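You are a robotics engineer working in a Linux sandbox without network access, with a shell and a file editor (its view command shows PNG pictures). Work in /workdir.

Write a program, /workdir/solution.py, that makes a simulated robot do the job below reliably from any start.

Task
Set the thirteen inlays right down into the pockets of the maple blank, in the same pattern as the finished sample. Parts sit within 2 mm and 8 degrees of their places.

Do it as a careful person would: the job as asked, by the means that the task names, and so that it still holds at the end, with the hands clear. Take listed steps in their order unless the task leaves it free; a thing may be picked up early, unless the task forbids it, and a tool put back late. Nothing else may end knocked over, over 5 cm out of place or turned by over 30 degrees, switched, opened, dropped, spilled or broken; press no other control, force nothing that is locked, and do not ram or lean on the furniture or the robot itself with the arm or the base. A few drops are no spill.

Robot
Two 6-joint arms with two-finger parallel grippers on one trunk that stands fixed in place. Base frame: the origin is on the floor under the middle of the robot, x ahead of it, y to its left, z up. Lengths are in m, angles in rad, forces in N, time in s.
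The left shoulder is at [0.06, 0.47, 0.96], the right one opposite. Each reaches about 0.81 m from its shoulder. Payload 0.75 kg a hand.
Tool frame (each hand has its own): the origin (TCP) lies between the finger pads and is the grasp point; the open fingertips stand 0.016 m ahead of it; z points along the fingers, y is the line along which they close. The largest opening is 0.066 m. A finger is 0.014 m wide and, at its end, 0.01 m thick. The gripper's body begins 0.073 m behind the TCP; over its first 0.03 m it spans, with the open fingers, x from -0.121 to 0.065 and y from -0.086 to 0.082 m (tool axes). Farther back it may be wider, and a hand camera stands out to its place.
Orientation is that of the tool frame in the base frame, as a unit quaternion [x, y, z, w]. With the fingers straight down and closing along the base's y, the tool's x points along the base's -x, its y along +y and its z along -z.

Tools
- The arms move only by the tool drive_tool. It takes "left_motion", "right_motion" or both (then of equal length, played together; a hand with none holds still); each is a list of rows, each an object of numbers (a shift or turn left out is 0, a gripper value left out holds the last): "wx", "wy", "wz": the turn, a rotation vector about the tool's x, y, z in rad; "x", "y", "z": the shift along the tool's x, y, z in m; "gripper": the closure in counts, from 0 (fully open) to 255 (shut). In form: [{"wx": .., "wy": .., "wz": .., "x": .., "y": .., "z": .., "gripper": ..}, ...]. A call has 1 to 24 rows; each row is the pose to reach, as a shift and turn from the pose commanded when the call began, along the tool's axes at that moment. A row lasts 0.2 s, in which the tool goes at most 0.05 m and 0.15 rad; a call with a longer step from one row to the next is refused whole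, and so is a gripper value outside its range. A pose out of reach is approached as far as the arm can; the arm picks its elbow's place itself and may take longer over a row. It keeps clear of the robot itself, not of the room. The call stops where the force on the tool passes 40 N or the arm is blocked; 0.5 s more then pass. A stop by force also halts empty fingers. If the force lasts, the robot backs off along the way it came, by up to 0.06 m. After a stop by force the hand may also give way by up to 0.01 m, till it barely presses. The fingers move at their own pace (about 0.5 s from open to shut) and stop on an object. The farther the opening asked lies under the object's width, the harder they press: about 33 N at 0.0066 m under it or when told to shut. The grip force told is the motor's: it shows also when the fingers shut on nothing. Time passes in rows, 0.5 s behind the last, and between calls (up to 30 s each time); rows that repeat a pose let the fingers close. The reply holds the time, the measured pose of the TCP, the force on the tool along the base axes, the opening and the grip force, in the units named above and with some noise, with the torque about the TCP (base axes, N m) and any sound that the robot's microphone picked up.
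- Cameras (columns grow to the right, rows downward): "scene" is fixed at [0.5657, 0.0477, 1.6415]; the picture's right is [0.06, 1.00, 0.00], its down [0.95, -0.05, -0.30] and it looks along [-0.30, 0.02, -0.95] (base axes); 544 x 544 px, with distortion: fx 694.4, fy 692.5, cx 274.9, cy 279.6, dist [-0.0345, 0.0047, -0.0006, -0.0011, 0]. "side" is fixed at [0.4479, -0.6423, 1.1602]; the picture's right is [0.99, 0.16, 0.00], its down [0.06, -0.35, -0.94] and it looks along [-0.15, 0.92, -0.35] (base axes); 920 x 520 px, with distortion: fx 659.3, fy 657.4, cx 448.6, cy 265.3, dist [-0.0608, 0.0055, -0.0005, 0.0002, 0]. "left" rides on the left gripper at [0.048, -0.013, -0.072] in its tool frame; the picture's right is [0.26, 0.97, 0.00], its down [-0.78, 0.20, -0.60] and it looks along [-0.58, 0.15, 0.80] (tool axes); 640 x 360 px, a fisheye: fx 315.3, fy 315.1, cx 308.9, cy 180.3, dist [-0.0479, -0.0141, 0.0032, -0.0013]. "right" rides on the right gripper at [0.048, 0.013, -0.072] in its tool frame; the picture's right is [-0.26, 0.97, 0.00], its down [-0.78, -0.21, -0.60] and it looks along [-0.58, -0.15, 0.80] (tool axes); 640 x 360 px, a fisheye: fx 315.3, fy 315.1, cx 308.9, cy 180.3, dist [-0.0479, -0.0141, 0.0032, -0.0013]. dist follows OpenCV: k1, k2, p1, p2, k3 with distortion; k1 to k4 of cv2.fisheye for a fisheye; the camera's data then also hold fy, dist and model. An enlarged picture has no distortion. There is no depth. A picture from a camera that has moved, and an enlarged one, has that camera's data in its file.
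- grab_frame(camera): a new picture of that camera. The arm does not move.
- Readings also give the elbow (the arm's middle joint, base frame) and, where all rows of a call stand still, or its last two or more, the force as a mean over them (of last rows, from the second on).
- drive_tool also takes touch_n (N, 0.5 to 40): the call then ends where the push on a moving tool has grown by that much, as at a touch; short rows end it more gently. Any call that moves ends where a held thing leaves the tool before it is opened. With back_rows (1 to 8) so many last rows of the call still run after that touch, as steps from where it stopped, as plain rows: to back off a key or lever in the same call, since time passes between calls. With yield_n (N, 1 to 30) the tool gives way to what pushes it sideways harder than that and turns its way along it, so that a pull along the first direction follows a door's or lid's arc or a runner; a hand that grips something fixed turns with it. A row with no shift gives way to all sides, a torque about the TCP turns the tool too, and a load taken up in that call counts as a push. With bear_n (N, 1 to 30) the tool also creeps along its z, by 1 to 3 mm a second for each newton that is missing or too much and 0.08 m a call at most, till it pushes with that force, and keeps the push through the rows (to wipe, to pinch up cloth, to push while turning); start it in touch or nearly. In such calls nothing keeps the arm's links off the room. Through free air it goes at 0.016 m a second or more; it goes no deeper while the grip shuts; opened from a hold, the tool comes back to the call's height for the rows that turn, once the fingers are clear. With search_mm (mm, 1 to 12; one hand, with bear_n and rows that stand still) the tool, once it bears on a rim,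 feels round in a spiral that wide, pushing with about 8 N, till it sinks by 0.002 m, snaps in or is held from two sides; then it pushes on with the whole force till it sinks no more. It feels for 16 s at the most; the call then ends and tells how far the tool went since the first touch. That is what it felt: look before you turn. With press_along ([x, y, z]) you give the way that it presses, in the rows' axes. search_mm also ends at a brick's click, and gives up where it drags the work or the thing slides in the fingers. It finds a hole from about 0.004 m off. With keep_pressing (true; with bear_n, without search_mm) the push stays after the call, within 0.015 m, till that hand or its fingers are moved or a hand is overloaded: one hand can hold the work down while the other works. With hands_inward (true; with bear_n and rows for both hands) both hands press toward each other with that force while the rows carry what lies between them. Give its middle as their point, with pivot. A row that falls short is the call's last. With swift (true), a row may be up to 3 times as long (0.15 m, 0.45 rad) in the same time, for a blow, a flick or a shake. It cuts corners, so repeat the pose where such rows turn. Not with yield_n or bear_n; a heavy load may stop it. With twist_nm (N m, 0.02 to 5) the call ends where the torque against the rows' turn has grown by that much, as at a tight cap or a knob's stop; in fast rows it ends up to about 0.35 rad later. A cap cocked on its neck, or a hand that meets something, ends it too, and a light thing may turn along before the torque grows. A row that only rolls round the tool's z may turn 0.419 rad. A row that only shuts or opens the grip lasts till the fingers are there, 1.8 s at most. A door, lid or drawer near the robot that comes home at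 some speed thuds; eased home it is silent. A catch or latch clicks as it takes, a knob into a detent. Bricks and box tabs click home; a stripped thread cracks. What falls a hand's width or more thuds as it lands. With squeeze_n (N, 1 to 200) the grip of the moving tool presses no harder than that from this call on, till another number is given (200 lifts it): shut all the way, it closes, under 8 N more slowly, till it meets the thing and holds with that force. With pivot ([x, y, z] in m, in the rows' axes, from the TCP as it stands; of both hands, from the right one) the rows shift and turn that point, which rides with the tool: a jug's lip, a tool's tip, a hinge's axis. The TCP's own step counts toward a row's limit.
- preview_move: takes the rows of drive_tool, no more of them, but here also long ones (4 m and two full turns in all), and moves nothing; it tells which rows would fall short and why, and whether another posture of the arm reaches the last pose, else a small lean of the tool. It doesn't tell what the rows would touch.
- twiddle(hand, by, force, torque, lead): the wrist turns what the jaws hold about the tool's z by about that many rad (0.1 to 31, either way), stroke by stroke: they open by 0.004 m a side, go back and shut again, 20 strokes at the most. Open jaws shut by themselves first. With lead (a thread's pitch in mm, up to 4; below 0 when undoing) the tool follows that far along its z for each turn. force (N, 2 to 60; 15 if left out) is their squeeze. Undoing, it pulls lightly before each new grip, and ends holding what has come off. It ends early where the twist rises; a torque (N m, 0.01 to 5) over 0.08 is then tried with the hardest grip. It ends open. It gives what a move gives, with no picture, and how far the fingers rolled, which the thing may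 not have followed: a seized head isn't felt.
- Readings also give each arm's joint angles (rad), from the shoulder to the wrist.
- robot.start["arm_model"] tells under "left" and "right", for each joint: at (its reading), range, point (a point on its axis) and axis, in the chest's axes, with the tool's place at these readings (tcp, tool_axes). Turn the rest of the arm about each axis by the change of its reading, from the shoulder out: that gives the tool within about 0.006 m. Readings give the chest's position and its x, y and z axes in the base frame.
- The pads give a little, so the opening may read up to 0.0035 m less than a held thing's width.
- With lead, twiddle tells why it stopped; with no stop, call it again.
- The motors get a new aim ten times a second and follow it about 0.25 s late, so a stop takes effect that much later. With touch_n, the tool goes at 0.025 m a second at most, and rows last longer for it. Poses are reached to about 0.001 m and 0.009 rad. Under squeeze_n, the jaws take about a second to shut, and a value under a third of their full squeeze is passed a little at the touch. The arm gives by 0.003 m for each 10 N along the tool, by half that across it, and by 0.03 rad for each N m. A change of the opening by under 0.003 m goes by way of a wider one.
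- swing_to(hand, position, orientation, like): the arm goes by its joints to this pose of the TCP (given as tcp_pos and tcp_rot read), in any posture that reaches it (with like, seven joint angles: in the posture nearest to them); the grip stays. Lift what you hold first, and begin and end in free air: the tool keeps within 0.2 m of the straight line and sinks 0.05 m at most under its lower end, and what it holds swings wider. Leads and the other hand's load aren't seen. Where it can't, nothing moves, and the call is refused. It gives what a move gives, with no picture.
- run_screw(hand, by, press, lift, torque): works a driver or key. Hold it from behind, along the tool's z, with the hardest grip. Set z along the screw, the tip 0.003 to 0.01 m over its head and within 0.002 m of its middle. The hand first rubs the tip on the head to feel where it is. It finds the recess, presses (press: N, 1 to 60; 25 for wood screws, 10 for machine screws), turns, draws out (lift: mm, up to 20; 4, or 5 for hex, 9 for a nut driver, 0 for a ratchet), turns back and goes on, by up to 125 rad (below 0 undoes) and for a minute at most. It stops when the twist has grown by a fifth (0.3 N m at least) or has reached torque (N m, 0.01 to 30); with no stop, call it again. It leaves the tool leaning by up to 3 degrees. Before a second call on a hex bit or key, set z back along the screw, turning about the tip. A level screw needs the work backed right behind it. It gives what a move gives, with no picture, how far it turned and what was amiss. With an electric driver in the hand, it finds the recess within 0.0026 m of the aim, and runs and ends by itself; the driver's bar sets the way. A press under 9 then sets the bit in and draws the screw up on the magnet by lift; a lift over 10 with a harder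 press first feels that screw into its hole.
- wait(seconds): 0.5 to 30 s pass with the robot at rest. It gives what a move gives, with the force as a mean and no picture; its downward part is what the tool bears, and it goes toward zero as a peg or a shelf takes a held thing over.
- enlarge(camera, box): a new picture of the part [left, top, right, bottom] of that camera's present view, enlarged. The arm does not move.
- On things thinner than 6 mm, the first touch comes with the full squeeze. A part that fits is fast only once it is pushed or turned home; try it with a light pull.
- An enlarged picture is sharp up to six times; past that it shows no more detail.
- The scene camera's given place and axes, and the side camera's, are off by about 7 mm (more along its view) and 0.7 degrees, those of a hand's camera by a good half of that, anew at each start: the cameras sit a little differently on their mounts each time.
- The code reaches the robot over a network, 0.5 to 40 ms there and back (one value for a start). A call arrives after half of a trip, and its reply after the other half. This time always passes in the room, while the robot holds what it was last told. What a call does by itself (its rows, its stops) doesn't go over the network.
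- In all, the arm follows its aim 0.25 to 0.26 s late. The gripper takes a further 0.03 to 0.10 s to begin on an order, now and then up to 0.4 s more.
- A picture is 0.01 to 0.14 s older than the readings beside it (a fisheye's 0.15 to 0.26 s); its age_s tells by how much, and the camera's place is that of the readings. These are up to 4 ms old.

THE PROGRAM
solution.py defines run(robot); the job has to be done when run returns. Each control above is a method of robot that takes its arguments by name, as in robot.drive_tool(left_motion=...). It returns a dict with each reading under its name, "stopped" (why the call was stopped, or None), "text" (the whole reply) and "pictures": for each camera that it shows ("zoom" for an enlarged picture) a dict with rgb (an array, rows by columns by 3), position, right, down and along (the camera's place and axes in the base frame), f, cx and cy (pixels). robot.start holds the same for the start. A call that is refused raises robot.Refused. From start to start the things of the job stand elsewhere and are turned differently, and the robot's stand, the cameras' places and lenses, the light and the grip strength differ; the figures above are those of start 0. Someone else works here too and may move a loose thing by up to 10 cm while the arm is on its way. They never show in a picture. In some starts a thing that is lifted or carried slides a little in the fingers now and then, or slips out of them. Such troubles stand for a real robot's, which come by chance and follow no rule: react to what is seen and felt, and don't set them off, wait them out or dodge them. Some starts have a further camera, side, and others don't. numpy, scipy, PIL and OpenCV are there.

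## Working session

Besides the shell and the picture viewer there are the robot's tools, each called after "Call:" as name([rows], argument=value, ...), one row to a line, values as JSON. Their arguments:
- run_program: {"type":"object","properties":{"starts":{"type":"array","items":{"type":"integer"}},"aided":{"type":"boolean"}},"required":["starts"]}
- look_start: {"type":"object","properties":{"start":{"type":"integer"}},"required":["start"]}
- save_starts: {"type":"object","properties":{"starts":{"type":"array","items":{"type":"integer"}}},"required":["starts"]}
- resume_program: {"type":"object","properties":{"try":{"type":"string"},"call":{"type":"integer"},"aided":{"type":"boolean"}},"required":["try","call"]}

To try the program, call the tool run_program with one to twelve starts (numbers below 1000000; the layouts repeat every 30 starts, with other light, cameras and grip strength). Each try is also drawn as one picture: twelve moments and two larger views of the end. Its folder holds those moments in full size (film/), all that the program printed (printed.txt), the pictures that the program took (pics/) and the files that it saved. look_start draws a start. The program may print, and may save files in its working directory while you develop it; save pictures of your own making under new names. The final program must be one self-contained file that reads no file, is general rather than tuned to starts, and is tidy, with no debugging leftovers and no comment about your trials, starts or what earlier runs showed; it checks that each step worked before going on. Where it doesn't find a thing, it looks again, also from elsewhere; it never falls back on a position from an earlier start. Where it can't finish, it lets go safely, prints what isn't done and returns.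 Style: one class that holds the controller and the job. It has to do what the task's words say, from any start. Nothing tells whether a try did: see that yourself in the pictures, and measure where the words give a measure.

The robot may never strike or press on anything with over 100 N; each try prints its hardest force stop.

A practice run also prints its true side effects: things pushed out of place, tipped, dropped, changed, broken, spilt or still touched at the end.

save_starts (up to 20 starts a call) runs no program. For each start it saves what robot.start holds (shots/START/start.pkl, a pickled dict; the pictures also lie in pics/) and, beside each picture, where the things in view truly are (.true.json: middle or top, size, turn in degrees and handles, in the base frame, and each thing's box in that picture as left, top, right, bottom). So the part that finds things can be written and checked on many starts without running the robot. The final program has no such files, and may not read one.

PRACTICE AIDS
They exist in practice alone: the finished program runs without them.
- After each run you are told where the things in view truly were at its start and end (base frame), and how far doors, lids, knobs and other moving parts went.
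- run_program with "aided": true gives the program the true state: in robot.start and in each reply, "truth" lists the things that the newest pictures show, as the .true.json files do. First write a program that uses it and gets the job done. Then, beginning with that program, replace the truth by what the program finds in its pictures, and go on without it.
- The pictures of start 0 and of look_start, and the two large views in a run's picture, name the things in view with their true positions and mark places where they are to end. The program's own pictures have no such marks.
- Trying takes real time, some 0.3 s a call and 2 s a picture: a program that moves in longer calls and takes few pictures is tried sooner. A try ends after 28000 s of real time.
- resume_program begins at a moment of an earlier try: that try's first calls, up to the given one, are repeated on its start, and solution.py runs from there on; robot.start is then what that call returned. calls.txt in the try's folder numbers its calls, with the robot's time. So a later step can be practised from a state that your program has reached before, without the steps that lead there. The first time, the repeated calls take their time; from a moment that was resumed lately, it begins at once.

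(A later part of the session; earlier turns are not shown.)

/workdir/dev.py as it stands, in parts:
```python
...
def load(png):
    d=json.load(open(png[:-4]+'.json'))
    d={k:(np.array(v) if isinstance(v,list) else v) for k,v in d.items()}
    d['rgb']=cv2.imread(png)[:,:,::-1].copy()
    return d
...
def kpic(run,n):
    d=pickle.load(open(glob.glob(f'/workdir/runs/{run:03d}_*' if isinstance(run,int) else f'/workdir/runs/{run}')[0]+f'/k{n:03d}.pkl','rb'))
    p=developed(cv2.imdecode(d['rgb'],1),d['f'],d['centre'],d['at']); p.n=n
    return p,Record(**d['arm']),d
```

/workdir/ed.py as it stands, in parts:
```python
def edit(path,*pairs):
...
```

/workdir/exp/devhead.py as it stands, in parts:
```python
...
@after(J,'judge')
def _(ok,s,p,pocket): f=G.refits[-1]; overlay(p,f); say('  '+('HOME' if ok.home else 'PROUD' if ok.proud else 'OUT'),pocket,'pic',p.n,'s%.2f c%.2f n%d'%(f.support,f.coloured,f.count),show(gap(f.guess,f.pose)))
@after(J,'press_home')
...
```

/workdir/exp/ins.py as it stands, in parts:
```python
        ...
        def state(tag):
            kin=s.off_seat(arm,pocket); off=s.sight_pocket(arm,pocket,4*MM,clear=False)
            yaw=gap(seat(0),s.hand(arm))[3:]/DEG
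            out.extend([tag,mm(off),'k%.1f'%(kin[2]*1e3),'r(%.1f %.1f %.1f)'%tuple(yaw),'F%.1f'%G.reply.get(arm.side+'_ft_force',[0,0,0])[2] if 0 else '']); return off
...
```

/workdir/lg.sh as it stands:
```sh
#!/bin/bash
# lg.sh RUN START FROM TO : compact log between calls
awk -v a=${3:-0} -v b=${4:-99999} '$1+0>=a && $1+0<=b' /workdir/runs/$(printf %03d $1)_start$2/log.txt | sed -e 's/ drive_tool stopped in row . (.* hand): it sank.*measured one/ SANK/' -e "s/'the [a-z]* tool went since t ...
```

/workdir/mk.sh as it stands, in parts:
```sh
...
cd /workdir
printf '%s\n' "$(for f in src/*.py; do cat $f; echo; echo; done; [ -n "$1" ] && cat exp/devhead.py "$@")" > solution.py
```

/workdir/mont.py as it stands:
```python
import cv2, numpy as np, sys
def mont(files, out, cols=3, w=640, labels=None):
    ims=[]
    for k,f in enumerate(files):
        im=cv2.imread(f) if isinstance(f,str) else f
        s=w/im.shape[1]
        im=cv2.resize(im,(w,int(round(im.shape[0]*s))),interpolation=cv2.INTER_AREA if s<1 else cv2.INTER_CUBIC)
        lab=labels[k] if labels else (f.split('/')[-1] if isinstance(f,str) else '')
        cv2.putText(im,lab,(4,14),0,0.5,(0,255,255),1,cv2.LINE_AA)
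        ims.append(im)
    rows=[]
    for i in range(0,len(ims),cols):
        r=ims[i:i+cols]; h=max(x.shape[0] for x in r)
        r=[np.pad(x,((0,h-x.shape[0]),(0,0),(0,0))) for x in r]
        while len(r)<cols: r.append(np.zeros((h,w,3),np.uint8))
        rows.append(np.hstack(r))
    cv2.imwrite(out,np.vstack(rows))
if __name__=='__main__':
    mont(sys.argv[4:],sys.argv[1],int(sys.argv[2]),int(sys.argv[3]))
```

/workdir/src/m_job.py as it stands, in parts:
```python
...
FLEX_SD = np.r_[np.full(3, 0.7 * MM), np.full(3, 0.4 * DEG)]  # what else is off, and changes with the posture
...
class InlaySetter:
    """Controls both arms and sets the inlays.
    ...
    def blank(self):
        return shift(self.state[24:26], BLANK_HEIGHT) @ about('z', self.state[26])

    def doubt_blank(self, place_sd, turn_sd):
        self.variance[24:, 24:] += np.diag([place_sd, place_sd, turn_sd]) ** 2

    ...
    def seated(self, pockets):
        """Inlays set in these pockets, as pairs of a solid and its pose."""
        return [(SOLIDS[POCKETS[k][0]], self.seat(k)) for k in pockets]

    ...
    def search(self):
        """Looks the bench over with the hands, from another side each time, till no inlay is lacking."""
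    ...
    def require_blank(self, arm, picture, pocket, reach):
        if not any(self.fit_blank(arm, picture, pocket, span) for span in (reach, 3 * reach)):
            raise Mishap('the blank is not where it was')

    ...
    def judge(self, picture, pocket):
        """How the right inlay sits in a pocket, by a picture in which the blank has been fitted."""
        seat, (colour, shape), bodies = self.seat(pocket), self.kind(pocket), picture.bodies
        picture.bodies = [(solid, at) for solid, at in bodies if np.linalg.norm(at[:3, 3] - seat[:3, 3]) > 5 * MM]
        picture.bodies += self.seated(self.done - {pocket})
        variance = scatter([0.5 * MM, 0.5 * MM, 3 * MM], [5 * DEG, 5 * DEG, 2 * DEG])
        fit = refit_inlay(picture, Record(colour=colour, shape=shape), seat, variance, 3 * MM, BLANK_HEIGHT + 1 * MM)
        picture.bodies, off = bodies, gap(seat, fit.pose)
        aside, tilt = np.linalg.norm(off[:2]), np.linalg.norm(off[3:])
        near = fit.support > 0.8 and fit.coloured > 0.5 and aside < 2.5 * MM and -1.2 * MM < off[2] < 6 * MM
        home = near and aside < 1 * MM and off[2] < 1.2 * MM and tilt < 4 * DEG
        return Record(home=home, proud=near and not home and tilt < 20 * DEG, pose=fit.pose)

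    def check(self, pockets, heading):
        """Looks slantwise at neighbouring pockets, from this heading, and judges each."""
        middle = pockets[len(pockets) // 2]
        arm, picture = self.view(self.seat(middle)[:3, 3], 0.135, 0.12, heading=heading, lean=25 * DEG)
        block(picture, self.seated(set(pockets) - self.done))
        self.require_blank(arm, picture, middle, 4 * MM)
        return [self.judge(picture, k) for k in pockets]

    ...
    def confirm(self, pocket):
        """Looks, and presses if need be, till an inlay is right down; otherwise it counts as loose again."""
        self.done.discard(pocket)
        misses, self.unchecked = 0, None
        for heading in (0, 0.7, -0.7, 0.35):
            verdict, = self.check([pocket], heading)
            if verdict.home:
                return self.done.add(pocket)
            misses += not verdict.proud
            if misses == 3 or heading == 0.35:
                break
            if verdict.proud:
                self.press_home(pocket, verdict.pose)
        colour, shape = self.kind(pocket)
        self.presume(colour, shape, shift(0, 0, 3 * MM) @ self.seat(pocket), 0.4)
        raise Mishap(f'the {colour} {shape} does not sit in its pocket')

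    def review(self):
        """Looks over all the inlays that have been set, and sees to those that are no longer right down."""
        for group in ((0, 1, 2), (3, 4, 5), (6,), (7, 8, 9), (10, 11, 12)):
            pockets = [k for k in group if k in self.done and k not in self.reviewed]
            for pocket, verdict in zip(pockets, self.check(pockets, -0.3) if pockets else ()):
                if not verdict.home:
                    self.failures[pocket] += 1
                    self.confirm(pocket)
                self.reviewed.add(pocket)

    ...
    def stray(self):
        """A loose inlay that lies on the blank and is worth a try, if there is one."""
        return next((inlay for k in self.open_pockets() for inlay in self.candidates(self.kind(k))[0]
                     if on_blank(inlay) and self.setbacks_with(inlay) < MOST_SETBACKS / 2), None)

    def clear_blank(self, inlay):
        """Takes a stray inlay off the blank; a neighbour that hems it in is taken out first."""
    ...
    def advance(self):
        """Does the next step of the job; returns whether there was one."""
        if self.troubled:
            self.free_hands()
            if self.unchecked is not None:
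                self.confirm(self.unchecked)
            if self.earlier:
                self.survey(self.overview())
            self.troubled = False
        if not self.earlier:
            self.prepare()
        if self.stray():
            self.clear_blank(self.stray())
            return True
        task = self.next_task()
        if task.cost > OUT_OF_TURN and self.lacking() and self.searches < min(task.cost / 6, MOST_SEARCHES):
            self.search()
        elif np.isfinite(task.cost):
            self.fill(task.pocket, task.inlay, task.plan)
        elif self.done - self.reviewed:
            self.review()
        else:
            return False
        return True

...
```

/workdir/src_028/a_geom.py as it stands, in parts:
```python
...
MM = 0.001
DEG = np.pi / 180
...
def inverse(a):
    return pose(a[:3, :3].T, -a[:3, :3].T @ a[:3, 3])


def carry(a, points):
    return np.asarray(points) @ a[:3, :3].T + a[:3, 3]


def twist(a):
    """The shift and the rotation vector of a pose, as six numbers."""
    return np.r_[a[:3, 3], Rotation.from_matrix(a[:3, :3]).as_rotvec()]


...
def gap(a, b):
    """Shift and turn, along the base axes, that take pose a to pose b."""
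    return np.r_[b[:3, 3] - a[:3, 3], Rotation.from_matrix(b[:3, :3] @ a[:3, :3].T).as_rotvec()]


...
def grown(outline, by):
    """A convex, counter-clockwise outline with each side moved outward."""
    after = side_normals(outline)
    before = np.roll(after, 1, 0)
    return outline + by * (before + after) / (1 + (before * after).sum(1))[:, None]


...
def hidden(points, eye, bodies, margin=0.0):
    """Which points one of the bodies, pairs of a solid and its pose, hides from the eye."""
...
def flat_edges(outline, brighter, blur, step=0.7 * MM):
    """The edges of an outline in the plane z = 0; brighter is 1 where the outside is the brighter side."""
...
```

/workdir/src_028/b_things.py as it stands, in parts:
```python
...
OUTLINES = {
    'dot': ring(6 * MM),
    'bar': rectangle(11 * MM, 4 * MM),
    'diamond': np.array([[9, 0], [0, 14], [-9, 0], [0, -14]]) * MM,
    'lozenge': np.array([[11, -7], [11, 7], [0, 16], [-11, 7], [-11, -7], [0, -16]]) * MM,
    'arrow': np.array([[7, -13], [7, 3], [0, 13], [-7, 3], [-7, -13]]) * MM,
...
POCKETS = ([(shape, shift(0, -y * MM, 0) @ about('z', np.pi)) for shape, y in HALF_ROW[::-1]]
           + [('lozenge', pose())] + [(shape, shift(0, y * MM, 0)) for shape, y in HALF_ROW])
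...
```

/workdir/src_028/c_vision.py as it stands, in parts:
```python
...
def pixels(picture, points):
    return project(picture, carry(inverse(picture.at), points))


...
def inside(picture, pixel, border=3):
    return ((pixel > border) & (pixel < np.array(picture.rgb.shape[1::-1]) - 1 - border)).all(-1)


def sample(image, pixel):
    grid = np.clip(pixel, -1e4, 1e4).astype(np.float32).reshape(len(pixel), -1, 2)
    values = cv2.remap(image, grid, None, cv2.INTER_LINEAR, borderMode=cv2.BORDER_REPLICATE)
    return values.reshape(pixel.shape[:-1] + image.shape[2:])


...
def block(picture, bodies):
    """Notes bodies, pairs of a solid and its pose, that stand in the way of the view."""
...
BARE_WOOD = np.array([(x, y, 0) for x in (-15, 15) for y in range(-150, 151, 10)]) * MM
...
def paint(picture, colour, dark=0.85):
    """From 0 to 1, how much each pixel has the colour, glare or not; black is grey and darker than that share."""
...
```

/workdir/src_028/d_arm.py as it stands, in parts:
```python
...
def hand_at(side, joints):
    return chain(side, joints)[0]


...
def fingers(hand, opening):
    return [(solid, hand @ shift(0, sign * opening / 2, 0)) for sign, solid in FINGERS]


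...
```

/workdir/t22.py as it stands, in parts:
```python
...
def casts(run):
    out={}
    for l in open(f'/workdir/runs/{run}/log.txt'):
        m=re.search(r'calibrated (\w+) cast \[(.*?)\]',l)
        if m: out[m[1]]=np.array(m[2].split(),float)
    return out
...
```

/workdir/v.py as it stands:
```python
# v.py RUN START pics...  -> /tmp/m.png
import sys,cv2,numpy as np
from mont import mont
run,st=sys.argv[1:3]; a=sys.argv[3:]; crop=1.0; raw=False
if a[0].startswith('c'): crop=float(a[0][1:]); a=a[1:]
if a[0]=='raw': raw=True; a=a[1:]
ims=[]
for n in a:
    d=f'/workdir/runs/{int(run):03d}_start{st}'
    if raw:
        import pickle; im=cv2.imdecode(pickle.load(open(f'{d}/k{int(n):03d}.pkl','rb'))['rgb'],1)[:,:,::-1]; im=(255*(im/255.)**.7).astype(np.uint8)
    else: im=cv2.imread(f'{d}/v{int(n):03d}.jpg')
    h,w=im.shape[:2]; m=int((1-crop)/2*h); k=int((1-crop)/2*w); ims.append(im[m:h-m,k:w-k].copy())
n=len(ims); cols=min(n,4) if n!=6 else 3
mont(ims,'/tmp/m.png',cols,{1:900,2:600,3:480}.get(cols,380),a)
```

```bash
cd /workdir; cat > spill.py <<'EOF'
from dev import *
import re,multiprocessing as mp
class R: start=pickle.load(open(f'/workdir/shots/22/start.pkl','rb'))
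cases=[]
for f in sorted(sum((glob.glob(f'runs/{r}_start*/log.txt') for r in ('027','028','029')),[])):
    run=f.split('/')[1]; L=open(f).read().split('\n'); casts={}; zeros={}; cols=None; pics={}
    for l in L:
        m=re.search(r'calibrated (\w+) cast \[\s*(\S+)\s+(\S+)\s*\] \[(.*?)\]',l)
        if m: casts[m.group(1)]=np.array([float(m.group(2)),float(m.group(3))]); zeros[m.group(1)]=np.array(m.group(4).split(),float)*DEG
        m=re.search(r'sample \d+ (\w{13}) ',l)
        if m: cols=[dict(r='red',b='black',t='teal',p='purple')[c] for c in m.group(1)]
        m=re.search(r'(HOME|OUT|PROUD) (\d+) pic (\d+) (.*)',l)
        if m: pics.setdefault(int(m.group(3)),[]).append((int(m.group(2)),m.group(1),m.group(4)))
    for n,js in pics.items(): cases.append(Record(run=run,pic=n,js=js,casts=casts,zeros=zeros,cols=cols))
def job(c):
    j=InlaySetter(R); j.colours=c.cols
    p,a,d=kpic(c.run,c.pic); j.state[24:]=twist(d['blank'])[[0,1,5]]; j.bench=d['bench']; j.board=d['board']; j.sample=d['sample']; j.done=d['done']; j.loose=[]
    arm=j.arms[a.side]; arm.mount=a.mount; arm.joints=a.joints; j.state[arm.zeros]=c.zeros[a.side]
    H=p.at@inverse(a.mount); j.state[arm.flex]=gap(hand_at(a.side,a.joints+j.state[arm.zeros]),H)
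    j.variance[:]=0; j.variance[arm.flex,arm.flex]=np.diag(FLEX_SD**2)*4; j.doubt_blank(1*MM,.3*DEG)
    p.cast=c.casts[a.side]; block(p,fingers(H,a.opening)); ks=[k for k,_,_ in c.js]
    block(p,j.seated(set(ks)-j.done)); j.require_blank(arm,p,ks[len(ks)//2],4*MM)
    return j,p
def one(c):
    try: j,p=job(c)
    except Exception as e: return []
    out=[]
    for k,v,txt in c.js:
        shape=POCKETS[k][0]; row=[]
        for d in (1.5,2.5):
            pts=carry(j.blank@POCKETS[k][1],flat_edges(grown(OUTLINES[shape],d*MM),0,0).points)
            ok=~hidden(pts,p.at[:3,3],j.seated(j.done|{k})+p.bodies,0.8*MM); px=pixels(p,pts[ok])
            if not ok.any(): row+= [0,0,0]; continue
            wood=np.median(sample(p.light,pixels(p,carry(j.blank,BARE_WOOD))[inside(p,pixels(p,carry(j.blank,BARE_WOOD)))]))
            row+=[ok.sum(),(sample(paint(p,c.cols[k]),px)>0.5).sum(),(sample(p.light,px)<0.6*wood).sum()]
        out.append((c.run,c.pic,k,c.cols[k],shape,v,txt,row))
    return out
if __name__=='__main__':
    print(len(cases))
    with mp.Pool(2) as pool: res=sum(pool.map(one,cases,8),[])
    pickle.dump(res,open('spill.pkl','wb'))
EOF
time python3 spill.py; python3 - <<'EOF'
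import pickle,numpy as np
res=pickle.load(open('/workdir/spill.pkl','rb'))
H=[r for r in res if r[5]=='HOME']; a=np.array([r[7] for r in H]); print(len(H)); print(np.percentile(a,[0,5,50,95,99,100],axis=0))
for r in sorted(H,key=lambda r:-r[7][1]-r[7][2])[:25]: print(*r)
EOF
```

```text
856
943
[[ 8.    0.    0.   31.    0.    0.  ]
 [20.    0.    0.   47.    0.    0.  ]
 [56.    0.    0.   70.    0.    0.  ]
 [73.    0.    4.   97.    0.    0.  ]
 [80.38  0.   17.58 98.    0.    3.  ]
 [86.   35.   28.   98.   39.   26.  ]]
029_start303 30 2 teal bar HOME s0.82 c1.00 n37 [-0.1 0.2 -1.2 |-1.1 -1.6 0.3] [np.int64(56), np.int64(35), np.int64(24), np.int64(73), np.int64(39), np.int64(13)]
028_start294 29 4 black bar HOME s0.98 c1.00 n37 [0.0 -0.2 -0.4 |1.3 -0.1 0.4] [np.int64(58), np.int64(0), np.int64(28), np.int64(75), np.int64(0), np.int64(2)]
029_start294 30 4 black bar HOME s0.98 c1.00 n37 [0.0 -0.0 -0.2 |0.7 -0.1 0.2] [np.int64(59), np.int64(0), np.int64(27), np.int64(97), np.int64(0), np.int64(0)]
029_start294 66 4 black bar HOME s0.98 c1.00 n37 [0.0 -0.1 -0.1 |1.6 -0.1 0.3] [np.int64(58), np.int64(0), np.int64(26), np.int64(97), np.int64(0), np.int64(3)]
029_start307 290 2 teal bar HOME s0.93 c1.00 n79 [-0.4 -0.1 0.9 |0.1 -0.8 0.2] [np.int64(41), np.int64(0), np.int64(26), np.int64(66), np.int64(11), np.int64(26)]
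028_start294 135 4 black bar HOME s0.98 c1.00 n37 [0.0 -0.0 -0.1 |1.2 0.3 0.3] [np.int64(58), np.int64(0), np.int64(24), np.int64(97), np.int64(0), np.int64(0)]
027_start285 31 4 black bar HOME s0.96 c1.00 n38 [0.0 0.1 0.1 |0.7 0.1 0.2] [np.int64(53), np.int64(0), np.int64(22), np.int64(67), np.int64(0), np.int64(0)]
029_start310 33 2 teal bar HOME s0.98 c1.00 n39 [-0.0 0.1 0.0 |0.4 -1.7 0.3] [np.int64(58), np.int64(0), np.int64(22), np.int64(96), np.int64(0), np.int64(0)]
028_start307 157 3 purple diamond HOME s0.94 c1.00 n54 [-0.2 0.0 -0.4 |-0.5 -0.1 -0.1] [np.int64(59), np.int64(0), np.int64(18), np.int64(71), np.int64(0), np.int64(0)]
028_start310 22 2 teal bar HOME s0.96 c1.00 n39 [-0.0 0.4 0.3 |0.4 -1.5 0.1] [np.int64(54), np.int64(0), np.int64(18), np.int64(69), np.int64(0), np.int64(0)]
029_start307 347 3 purple diamond HOME s0.96 c1.00 n53 [-0.2 0.0 -0.1 |-0.5 -0.0 -0.2] [np.int64(60), np.int64(0), np.int64(17), np.int64(70), np.int64(0), np.int64(0)]
029_start294 341 6 teal lozenge HOME s0.92 c1.00 n58 [0.1 -0.2 -0.3 |-0.8 -2.7 -0.1] [np.int64(72), np.int64(0), np.int64(16), np.int64(81), np.int64(0), np.int64(0)]
029_start307 112 4 black bar HOME s0.97 c1.00 n36 [0.0 0.1 -0.1 |0.8 -0.3 0.2] [np.int64(59), np.int64(0), np.int64(16), np.int64(96), np.int64(0), np.int64(9)]
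029_start307 222 6 teal lozenge HOME s0.96 c1.00 n58 [-0.1 0.2 -0.1 |-0.4 -1.6 -0.7] [np.int64(72), np.int64(0), np.int64(15), np.int64(81), np.int64(0), np.int64(0)]
028_start307 70 6 teal lozenge HOME s0.96 c1.00 n59 [-0.1 0.3 0.1 |-0.6 -1.7 -0.4] [np.int64(70), np.int64(0), np.int64(14), np.int64(79), np.int64(0), np.int64(0)]
029_start223 150 8 black bar HOME s0.97 c1.00 n43 [-0.0 -0.1 0.0 |0.2 0.4 0.1] [np.int64(53), np.int64(0), np.int64(14), np.int64(65), np.int64(0), np.int64(0)]
029_start307 84 4 black bar HOME s0.96 c1.00 n35 [0.0 0.1 0.1 |1.2 -0.3 0.7] [np.int64(54), np.int64(0), np.int64(14), np.int64(71), np.int64(0), np.int64(6)]
029_start307 375 11 black dot HOME s0.88 c1.00 n36 [0.1 0.8 -0.4 |-1.0 -0.8 -0.1] [np.int64(21), np.int64(2), np.int64(11), np.int64(48), np.int64(1), np.int64(23)]
028_start299 46 4 black bar HOME s0.94 c1.00 n43 [-0.0 -0.1 -0.1 |0.3 0.6 -0.2] [np.int64(53), np.int64(0), np.int64(12), np.int64(65), np.int64(0), np.int64(0)]
028_start307 52 4 black bar HOME s0.97 c1.00 n35 [0.0 0.2 0.0 |1.2 -0.3 0.6] [np.int64(58), np.int64(0), np.int64(12), np.int64(75), np.int64(0), np.int64(4)]
029_start211 197 12 red arrow HOME s0.97 c1.00 n49 [-0.1 0.3 0.1 |-0.1 -0.8 0.1] [np.int64(73), np.int64(0), np.int64(12), np.int64(84), np.int64(0), np.int64(0)]
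029_start307 456 11 black dot HOME s0.91 c1.00 n37 [0.1 0.8 -0.5 |-1.1 -0.5 0.3] [np.int64(21), np.int64(1), np.int64(11), np.int64(46), np.int64(0), np.int64(22)]
027_start283 79 8 black bar HOME s0.96 c1.00 n37 [-0.0 0.3 -0.1 |0.6 0.2 0.1] [np.int64(57), np.int64(0), np.int64(11), np.int64(96), np.int64(0), np.int64(0)]
029_start307 449 2 teal bar HOME s0.96 c1.00 n59 [-0.0 0.1 0.5 |-0.1 -1.0 -0.1] [np.int64(85), np.int64(0), np.int64(11), np.int64(98), np.int64(0), np.int64(0)]
029_start307 453 12 red arrow HOME s0.96 c1.00 n49 [-0.1 0.4 -0.2 |0.1 -1.2 0.3] [np.int64(73), np.int64(0), np.int64(11), np.int64(84), np.int64(0), np.int64(11)]
real	2m42.949s
user	4m50.505s
sys	0m25.734s
```

```bash
cd /workdir; python3 - <<'EOF'
import pickle,numpy as np
res=pickle.load(open('/workdir/spill.pkl','rb'))
H=[r for r in res if r[5]=='HOME']
for r in sorted(H,key=lambda r:-r[7][5]-r[7][4])[:14]: print(*r[:7],*map(int,r[7]))
import re
v=np.array([[float(x) for x in re.findall(r'-?\d+\.?\d*',r[6])] for r in H])
print('support pct',np.percentile(v[:,0],[0,0.5,1,2,5,50]))
print('aside',np.percentile(np.hypot(v[:,3],v[:,4]),[50,90,99,99.5,100]))
print('z',np.percentile(v[:,5],[0,.5,1,5,50,95,99,99.5,100]))
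print('tilt',np.percentile(np.linalg.norm(v[:,6:9],axis=1),[50,90,99,99.5,100]))
for i in np.argsort(-np.hypot(v[:,3],v[:,4]))[:8]: print('aside',*H[i][:7])
for i in np.argsort(-np.abs(v[:,5]))[:10]: print('z',*H[i][:7])
EOF
./lg.sh 29 303 60 135 | head -50; python3 v.py 29 303 30 31 32; cp /tmp/m.png /tmp/m1.png; python3 v.py 29 307 287 289 290
```

```text
029_start303 30 2 teal bar HOME s0.82 c1.00 n37 [-0.1 0.2 -1.2 |-1.1 -1.6 0.3] 56 35 24 73 39 13
029_start307 290 2 teal bar HOME s0.93 c1.00 n79 [-0.4 -0.1 0.9 |0.1 -0.8 0.2] 41 0 26 66 11 26
029_start307 375 11 black dot HOME s0.88 c1.00 n36 [0.1 0.8 -0.4 |-1.0 -0.8 -0.1] 21 2 11 48 1 23
029_start307 456 11 black dot HOME s0.91 c1.00 n37 [0.1 0.8 -0.5 |-1.1 -0.5 0.3] 21 1 11 46 0 22
029_start307 453 12 red arrow HOME s0.96 c1.00 n49 [-0.1 0.4 -0.2 |0.1 -1.2 0.3] 73 0 11 84 0 11
029_start307 112 4 black bar HOME s0.97 c1.00 n36 [0.0 0.1 -0.1 |0.8 -0.3 0.2] 59 0 16 96 0 9
029_start298 168 5 red dot HOME s0.94 c1.00 n28 [-0.0 -0.2 -0.1 |1.8 -1.2 -0.0] 20 0 6 48 0 6
029_start307 84 4 black bar HOME s0.96 c1.00 n35 [0.0 0.1 0.1 |1.2 -0.3 0.7] 54 0 14 71 0 6
028_start307 52 4 black bar HOME s0.97 c1.00 n35 [0.0 0.2 0.0 |1.2 -0.3 0.6] 58 0 12 75 0 4
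029_start294 66 4 black bar HOME s0.98 c1.00 n37 [0.0 -0.1 -0.1 |1.6 -0.1 0.3] 58 0 26 97 0 3
029_start307 376 1 black dot HOME s0.97 c1.00 n28 [-0.0 -0.0 -0.2 |-0.9 -1.1 0.0] 22 0 0 49 0 3
028_start294 29 4 black bar HOME s0.98 c1.00 n37 [0.0 -0.2 -0.4 |1.3 -0.1 0.4] 58 0 28 75 0 2
027_start282 26 0 red arrow HOME s0.96 c1.00 n49 [-0.1 -0.3 0.3 |-0.3 -0.9 -0.4] 73 0 0 84 0 0
027_start282 33 2 teal bar HOME s0.91 c1.00 n42 [-0.1 0.3 0.2 |-0.8 -0.5 -0.1] 56 0 0 70 0 0
support pct [0.82 0.86 0.87 0.88 0.9  0.96]
aside [0.14142136 0.36055513 0.62230023 0.80622577 0.9486833 ]
z [-1.2   -0.629 -0.6   -0.4    0.     0.3    0.4    0.5    0.9  ]
tilt [0.90553851 1.59184979 2.1535711  2.31334922 2.83019434]
aside 029_start294 239 0 red arrow HOME s0.95 c1.00 n61 [-0.3 -0.9 -0.2 |0.6 0.3 0.1]
aside 027_start289 123 12 red arrow HOME s0.98 c1.00 n49 [-0.2 0.9 0.1 |0.4 -1.0 0.4]
aside 029_start294 266 12 red arrow HOME s0.97 c1.00 n59 [0.2 0.9 -0.1 |-0.7 -0.3 -0.1]
aside 027_start289 128 12 red arrow HOME s0.97 c1.00 n48 [-0.3 0.8 0.3 |0.3 -0.6 0.4]
aside 029_start295 165 12 red arrow HOME s0.90 c1.00 n62 [-0.1 0.8 0.1 |-1.0 -0.3 0.2]
aside 029_start307 456 11 black dot HOME s0.91 c1.00 n37 [0.1 0.8 -0.5 |-1.1 -0.5 0.3]
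aside 029_start307 375 11 black dot HOME s0.88 c1.00 n36 [0.1 0.8 -0.4 |-1.0 -0.8 -0.1]
aside 028_start307 25 0 red arrow HOME s0.97 c1.00 n50 [-0.2 -0.6 0.2 |-0.2 -0.6 -0.4]
z 029_start303 30 2 teal bar HOME s0.82 c1.00 n37 [-0.1 0.2 -1.2 |-1.1 -1.6 0.3]
z 029_start307 290 2 teal bar HOME s0.93 c1.00 n79 [-0.4 -0.1 0.9 |0.1 -0.8 0.2]
z 028_start307 242 7 red dot HOME s0.98 c1.00 n29 [-0.1 -0.0 -0.8 |-0.4 -1.2 -0.0]
z 029_start308 184 11 black dot HOME s0.98 c1.00 n30 [-0.1 0.2 -0.7 |0.0 -0.8 -0.1]
z 028_start294 45 5 red dot HOME s0.97 c1.00 n27 [-0.0 0.1 -0.7 |0.4 -1.8 -0.0]
z 027_start284 132 3 purple diamond HOME s0.95 c1.00 n54 [-0.2 -0.0 -0.7 |-0.4 -0.9 -0.2]
z 027_start289 128 10 teal bar HOME s0.91 c1.00 n46 [-0.1 0.1 0.7 |-1.1 -0.5 -0.2]
z 028_start308 93 10 teal bar HOME s0.94 c1.00 n39 [-0.1 0.0 -0.6 |-0.3 -0.5 -0.2]
z 029_start211 37 1 black dot HOME s0.98 c1.00 n28 [-0.1 -0.1 -0.6 |0.4 -0.9 -0.0]
z 027_start282 126 5 red dot HOME s0.97 c1.00 n29 [-0.1 -0.0 -0.6 |0.4 -0.7 -0.0]
 62 131 found pic 19 red arrow (437.4 -3.1 746.5) t0 y-180 s0.95
 62 131 plan 0 red arrow (437.4 -3.1 746.5) t0 y-180 s0.95 cost 1.7 right w26 slant 30>30 roll -0 seat
 68 150 track pic 20 s0.89 c1.00 n91 [0.7 2.7 0.1 |0.1 -0.0 -0.1] z 746.6
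 73 157 track pic 21 s0.95 c1.00 n90 [0.0 -0.1 0.1 |0.0 0.0 0.0] z 746.7
 74 158 fingers 0.0 -> 24.6 hand (441.3 -0.5 750.8)
 77 163 held pic 22 True s0.74 c0.94 n90 first [-0.3 0.1 0.2 |0.0 -0.2 0.4] o24.6
 77 163 blank pic 22 0 True s0.94 n96 [0.4 -0.8 1.7 |-1.0 -0.0 -0.4]
 77 163 off (-0.4 -1.0 20.1) tilt 0.9
 79 166 held pic 23 True s0.81 c1.00 n90 first [0.1 0.0 -0.0 |-0.1 0.6 0.4] o24.6
 79 166 blank pic 23 0 True s0.97 n91 [0.7 0.6 0.5 |0.1 -0.5 -0.1]
 79 166 off (-0.4 -0.2 14.7) tilt 19.3
 80 172 ENTER arrow 0 right sl30 tilt13 wend0 down18 pull16 aim (-1.5 -0.0 0.0) F [-10. -0. 4.]
 81 172 blank pic 24 0 True s0.96 n96 [0.9 -0.4 -0.8 |-0.5 -0.0 -0.1]
 81 172 RESULT (-0.0 -0.4 -0.1) tilt 0.7
 82 173 fingers 38.0 -> 37.9 hand (610.5 -97.4 791.8)
 86 185 blank pic 25 0 True s0.91 n169 [-0.9 0.8 -1.3 |0.4 -0.2 0.3]
 86 185 HOME 0 pic 25 s0.98 c1.00 n61 [-0.1 -0.3 -0.0 |0.4 0.2 -0.1]
 86 185 plan 2 teal bar (532.3 -35.2 753.5) t0 y-87 s0.89 cost 1.0 right w8 slant 42>42 roll 0 seat
 89 195 found pic 26 teal bar (532.1 -33.2 747.9) t10 y93 s0.82
 89 195 plan 2 teal bar (532.1 -33.2 747.9) t10 y93 s0.82 cost 2.4 right w8 slant 41>36 roll 1 seat
 91 202 track pic 27 s0.83 c1.00 n74 [0.9 0.4 1.3 |2.4 -1.3 -0.0] z 749.2
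 94 205 track pic 28 s0.91 c1.00 n75 [-0.7 0.4 0.8 |-0.9 0.0 -0.2] z 750.0
 95 206 fingers 0.0 -> 7.2 hand (533.9 -27.2 754.9)
 101 225 held pic 29 True s0.74 c1.00 n65 first [-0.0 -0.2 -1.0 |-0.2 0.0 0.7] o7.1
 101 225 blank pic 29 2 True s0.93 n150 [0.5 -0.0 -0.6 |0.7 0.1 0.2]
 101 225 off (-2.5 3.1 18.6) tilt 0.4
 108 237 ASKEW ('teal', 'bar') 2 (-0.5 3.1 9.5)
 109 238 fingers 20.0 -> 19.7 hand (610.6 -52.3 799.0)
 114 251 blank pic 30 2 True s0.84 n280 [-0.5 -0.4 0.3 |-0.1 0.0 -0.3]
 114 251 HOME 2 pic 30 s0.82 c1.00 n37 [-0.1 0.2 -1.2 |-1.1 -1.6 0.3]
 114 251 plan 1 black dot (477.5 -14.3 753.5) t0 y170 s0.91 cost 0.8 right w12 slant 36>36 roll -0 seat
 117 258 found pic 31 black dot (478.2 -15.4 753.5) t0 y169 s0.96
 117 258 plan 1 black dot (478.2 -15.4 753.5) t0 y169 s0.96 cost 0.8 right w12 slant 36>36 roll -0 seat
 120 268 track pic 32 s0.92 c1.00 n39 [0.8 2.8 0.2 |-0.0 0.0 -0.1] z 753.7
 126 276 track pic 33 s0.94 c1.00 n39 [-0.7 0.3 0.1 |0.0 -0.0 0.1] z 753.8
 127 277 fingers 0.0 -> 11.2 hand (483.0 -11.8 757.0)
 133 296 held pic 34 True s0.90 c1.00 n39 first [-0.2 -0.1 0.7 |0.2 0.0 0.7] o11.2
 133 296 blank pic 34 1 True s0.91 n314 [0.1 0.4 -1.2 |0.6 -0.2 -0.3]
 133 296 off (0.8 -3.0 19.7) tilt 0.5
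```

View /tmp/m1.png

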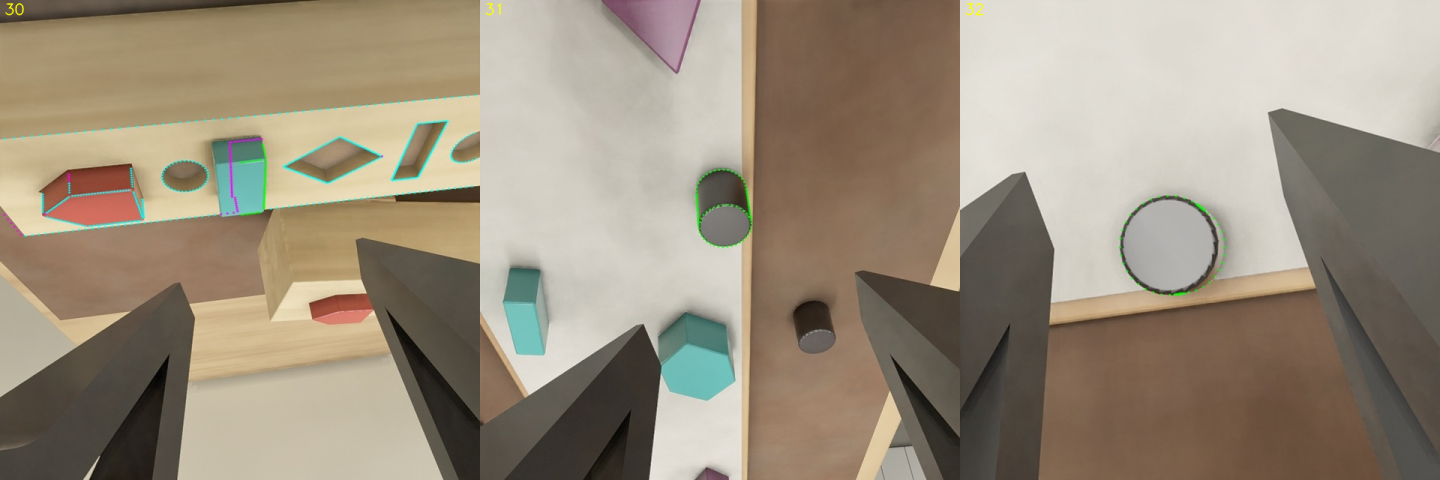

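View /tmp/m.png

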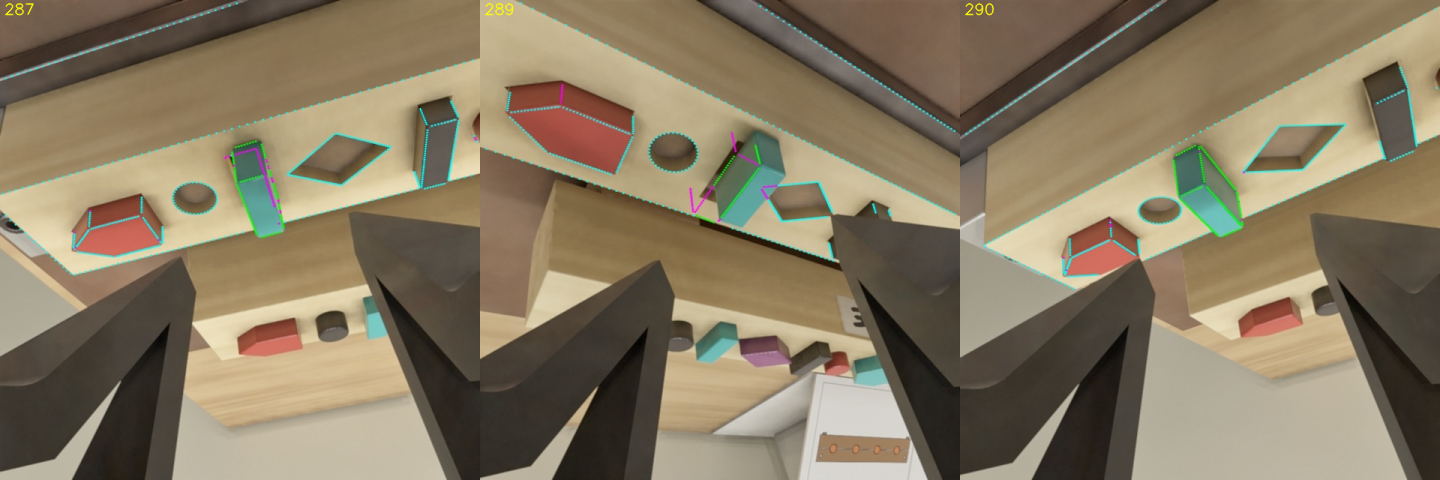

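```bash
cd /workdir; PYTHONPATH=. python3 - <<'EOF'
from ed import edit
edit('src/m_job.py',
'''        return Record(home=home, proud=near and not home and tilt < 20 * DEG, pose=fit.pose)
''','''        return Record(home=home, surely_home=home and self.rim_is_bare(picture, pocket), pose=fit.pose,
                      proud=near and not home and tilt < 20 * DEG)

    def rim_is_bare(self, picture, pocket):
        """Whether wood shows all round a set inlay; one that stands on the rim can look set from one side."""
        shape, at = POCKETS[pocket]
        rim = carry(self.blank @ at, flat_edges(grown(OUTLINES[shape], 2.5 * MM), 0, 0).points)
        rim = rim[~hidden(rim, picture.at[:3, 3], self.seated(self.done | {pocket}) + picture.bodies, 0.8 * MM)]
        if not len(rim):
            return False
        light, tint = (sample(image, pixels(picture, rim)) for image in
                       (picture.light, paint(picture, self.colours[pocket])))
        return ((light < 0.6 * np.percentile(light, 80)) | (tint > 0.5)).sum() < 8
''',
'''        misses, self.unchecked = 0, None
        for heading in (0, 0.7, -0.7, 0.35):
            verdict, = self.check([pocket], heading)
            if verdict.home:
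                return self.done.add(pocket)
            misses += not verdict.proud
            if misses == 3 or heading == 0.35:
                break
            if verdict.proud:
''','''        homes, misses, self.unchecked = 0, 0, None
        for heading in (0, 0.7, -0.7, 0.35):
            verdict, = self.check([pocket], heading)
            homes, misses = (homes + 1) * verdict.home, misses + (not verdict.home and not verdict.proud)
            if verdict.surely_home or homes == 2:
                return self.done.add(pocket)
            if misses == 3 or heading == 0.35:
                break
            if verdict.proud:
''',
'''                if not verdict.home:
                    self.failures''','''                if not verdict.surely_home:
                    self.failures''',
'''        if self.stray():
            self.clear_blank(self.stray())
            return True
''','''        stray = self.stray()
        if stray:
            self.clear_blank(stray)
            return True
''')
edit('exp/devhead.py',"'HOME' if ok.home else","'HOME' if ok.surely_home else 'HOME?' if ok.home else")
EOF
grep -n "assume blank\|MISHAP\|NEIGH\|ASKEW\|PRESSED\|HOME" runs/029_start322/log.txt | cut -d: -f2- | sed 's/  */ /g' | cut -c1-110 | head -120
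```

```text
 3 4 assume blank [0.606 0.032 0. ]
 70 164 HOME 2 pic 21 s0.97 c1.00 n38 [-0.0 0.3 0.1 |0.2 -1.5 0.2]
 90 205 MISHAP the fingers did not close on the black dot as they should
 124 272 HOME 1 pic 33 s0.97 c1.00 n28 [0.0 0.1 0.1 |0.5 -0.7 0.0]
 168 361 HOME 0 pic 44 s0.99 c1.00 n60 [-0.1 -0.5 -0.3 |0.2 -0.1 -0.1]
 199 428 HOME 8 pic 55 s0.98 c1.00 n38 [0.0 0.2 0.0 |-0.9 -0.1 -0.1]
 218 461 HOME 10 pic 62 s0.93 c1.00 n40 [-0.0 -0.4 0.1 |1.6 -0.8 0.3]
 235 495 ASKEW ('purple', 'diamond') 9 (-1.1 2.8 4.9)
 243 510 MISHAP the purple diamond does not sit in its pocket
 258 533 NEIGHBOUR None
 293 609 ASKEW ('black', 'dot') 11 (-2.4 -1.3 4.6)
 302 627 MISHAP the black dot does not sit in its pocket
 321 658 NEIGHBOUR None
 382 794 HOME 4 pic 101 s0.96 c1.00 n34 [0.0 -0.0 -0.0 |1.3 -0.2 0.2]
 407 850 HOME 3 pic 109 s0.96 c1.00 n52 [-0.2 0.0 -0.4 |0.1 -0.5 -0.3]
 424 888 ASKEW ('red', 'dot') 5 (1.7 -1.1 6.2)
 435 910 MISHAP the red dot does not sit in its pocket
 450 932 NEIGHBOUR None
 473 973 MISHAP the fingers did not close on the red dot as they should
 488 991 NEIGHBOUR None
 511 1029 MISHAP the fingers did not close on the red dot as they should
 523 1034 assume blank [0.6183 0.0357 0.0489]
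 526 1049 NEIGHBOUR None
 548 1081 MISHAP the fingers did not close on the red dot as they should
 563 1104 NEIGHBOUR None
 580 1132 MISHAP the fingers did not close on the red dot as they should
 595 1154 NEIGHBOUR None
 614 1184 MISHAP the fingers did not close on the red dot as they should
 629 1204 NEIGHBOUR None
 641 1224 MISHAP the fingers did not close on the red dot as they should
 656 1246 NEIGHBOUR None
 676 1279 MISHAP the fingers did not close on the red dot as they should
 688 1284 assume blank [0.6244 0.034 0.0489]
 691 1302 NEIGHBOUR None
 714 1341 MISHAP the fingers did not close on the red dot as they should
 760 1430 HOME 9 pic 176 s0.94 c1.00 n54 [-0.2 -0.1 0.1 |0.1 -0.4 0.0]
 792 1515 HOME 11 pic 185 s0.98 c1.00 n28 [-0.0 0.2 0.0 |0.3 -0.5 -0.0]
 815 1565 HOME 12 pic 192 s0.99 c1.00 n50 [-0.1 0.4 0.2 |-0.1 -0.3 -0.2]
 880 1696 NEIGHBOUR None
 900 1730 MISHAP the fingers did not close on the red dot as they should
 912 1735 assume blank [0.6364 0.0326 0.0489]
 915 1746 NEIGHBOUR None
 925 1770 MISHAP the left arm stopped: stopped in row 4 (left hand): the held thing left the tool; the command
 940 1789 NEIGHBOUR None
 949 1812 MISHAP the fingers did not close on the red dot as they should
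 964 1832 NEIGHBOUR None
1006 1931 HOME 5 pic 236 s0.98 c1.00 n29 [0.0 0.1 -0.1 |-0.1 -1.9 0.0]
1055 2024 HOME 6 pic 255 s0.94 c1.00 n59 [0.1 0.2 0.0 |0.2 -1.2 1.3]
1100 2108 ASKEW ('red', 'dot') 7 (1.9 -0.2 5.6)
1109 2129 MISHAP the red dot does not sit in its pocket
1124 2146 NEIGHBOUR None
1148 2188 MISHAP the fingers did not close on the red dot as they should
1163 2204 NEIGHBOUR 8
1171 2227 MISHAP the left arm stopped: stopped in row 1 (left hand): the held thing left the tool; the command
1186 2244 NEIGHBOUR None
1186 2244 MISHAP the red dot cannot be reached
1201 2268 NEIGHBOUR None
1201 2268 MISHAP the red dot cannot be reached
1218 2299 NEIGHBOUR None
1245 2357 MISHAP the fingers did not close on the black bar as they should
1257 2362 assume blank [ 0.6483 0.029 -0.0035]
1262 2378 NEIGHBOUR None
1272 2402 MISHAP the left arm stopped: stopped in row 4 (left hand): the held thing left the tool; the command
1284 2408 assume blank [ 0.6561 0.0261 -0.0209]
1287 2420 NEIGHBOUR None
1311 2461 MISHAP the fingers did not close on the red dot as they should
1326 2478 NEIGHBOUR 6
1342 2515 MISHAP the left arm stopped: stopped in row 3 (left hand): the held thing left the tool; the command
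1357 2534 NEIGHBOUR None
1363 2552 MISHAP the teal lozenge is not under the hand
1378 2573 NEIGHBOUR None
1401 2621 NEIGHBOUR None
1412 2648 MISHAP the fingers did not close on the red dot as they should
1427 2666 NEIGHBOUR None
1427 2666 MISHAP the red dot cannot be reached
1442 2687 NEIGHBOUR None
1464 2728 MISHAP the fingers did not close on the black bar as they should
1481 2748 NEIGHBOUR None
1483 2762 MISHAP the black bar is not under the hand
1502 2795 NEIGHBOUR 9
1534 2884 MISHAP the fingers did not close on the black bar as they should
1546 2890 assume blank [ 0.6637 0.0239 -0.0559]
1549 2903 NEIGHBOUR None
1549 2903 MISHAP the red dot cannot be reached
1564 2929 NEIGHBOUR None
1576 2958 MISHAP the fingers did not close on the black bar as they should
1591 2980 NEIGHBOUR None
1591 2980 MISHAP the red dot cannot be reached
1606 3008 NEIGHBOUR None
1606 3008 MISHAP the red dot cannot be reached
1621 3033 NEIGHBOUR None
1621 3033 MISHAP the red dot cannot be reached
1636 3056 NEIGHBOUR None
1647 3076 MISHAP the fingers did not close on the black bar as they should
1659 3082 assume blank [ 0.6792 0.0211 -0.1082]
1662 3095 NEIGHBOUR None
1677 3126 MISHAP the fingers did not close on the red dot as they should
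1692 3144 NEIGHBOUR None
1692 3144 MISHAP the red dot cannot be reached
1707 3165 NEIGHBOUR None
1731 3207 MISHAP the fingers did not close on the red dot as they should
1743 3212 assume blank [ 0.6869 0.0183 -0.1082]
1746 3225 NEIGHBOUR None
1746 3225 MISHAP the red dot cannot be reached
1761 3247 NEIGHBOUR None
1775 3271 MISHAP the fingers did not close on the black bar as they should
1790 3290 NEIGHBOUR None
1790 3290 MISHAP the red dot cannot be reached
1807 3318 NEIGHBOUR None
1807 3318 MISHAP the black bar cannot be reached
1824 3347 NEIGHBOUR None
1824 3347 MISHAP the black bar cannot be reached
1839 3369 NEIGHBOUR None
1839 3369 MISHAP the black bar cannot be reached
1854 3393 MISHAP the teal lozenge cannot be reached
1896 3475 MISHAP no hand can look there
1908 3483 MISHAP no hand can look there
1924 3519 NEIGHBOUR None
1928 3535 MISHAP the black bar is not under the hand
1970 3607 MISHAP no hand can look there
```

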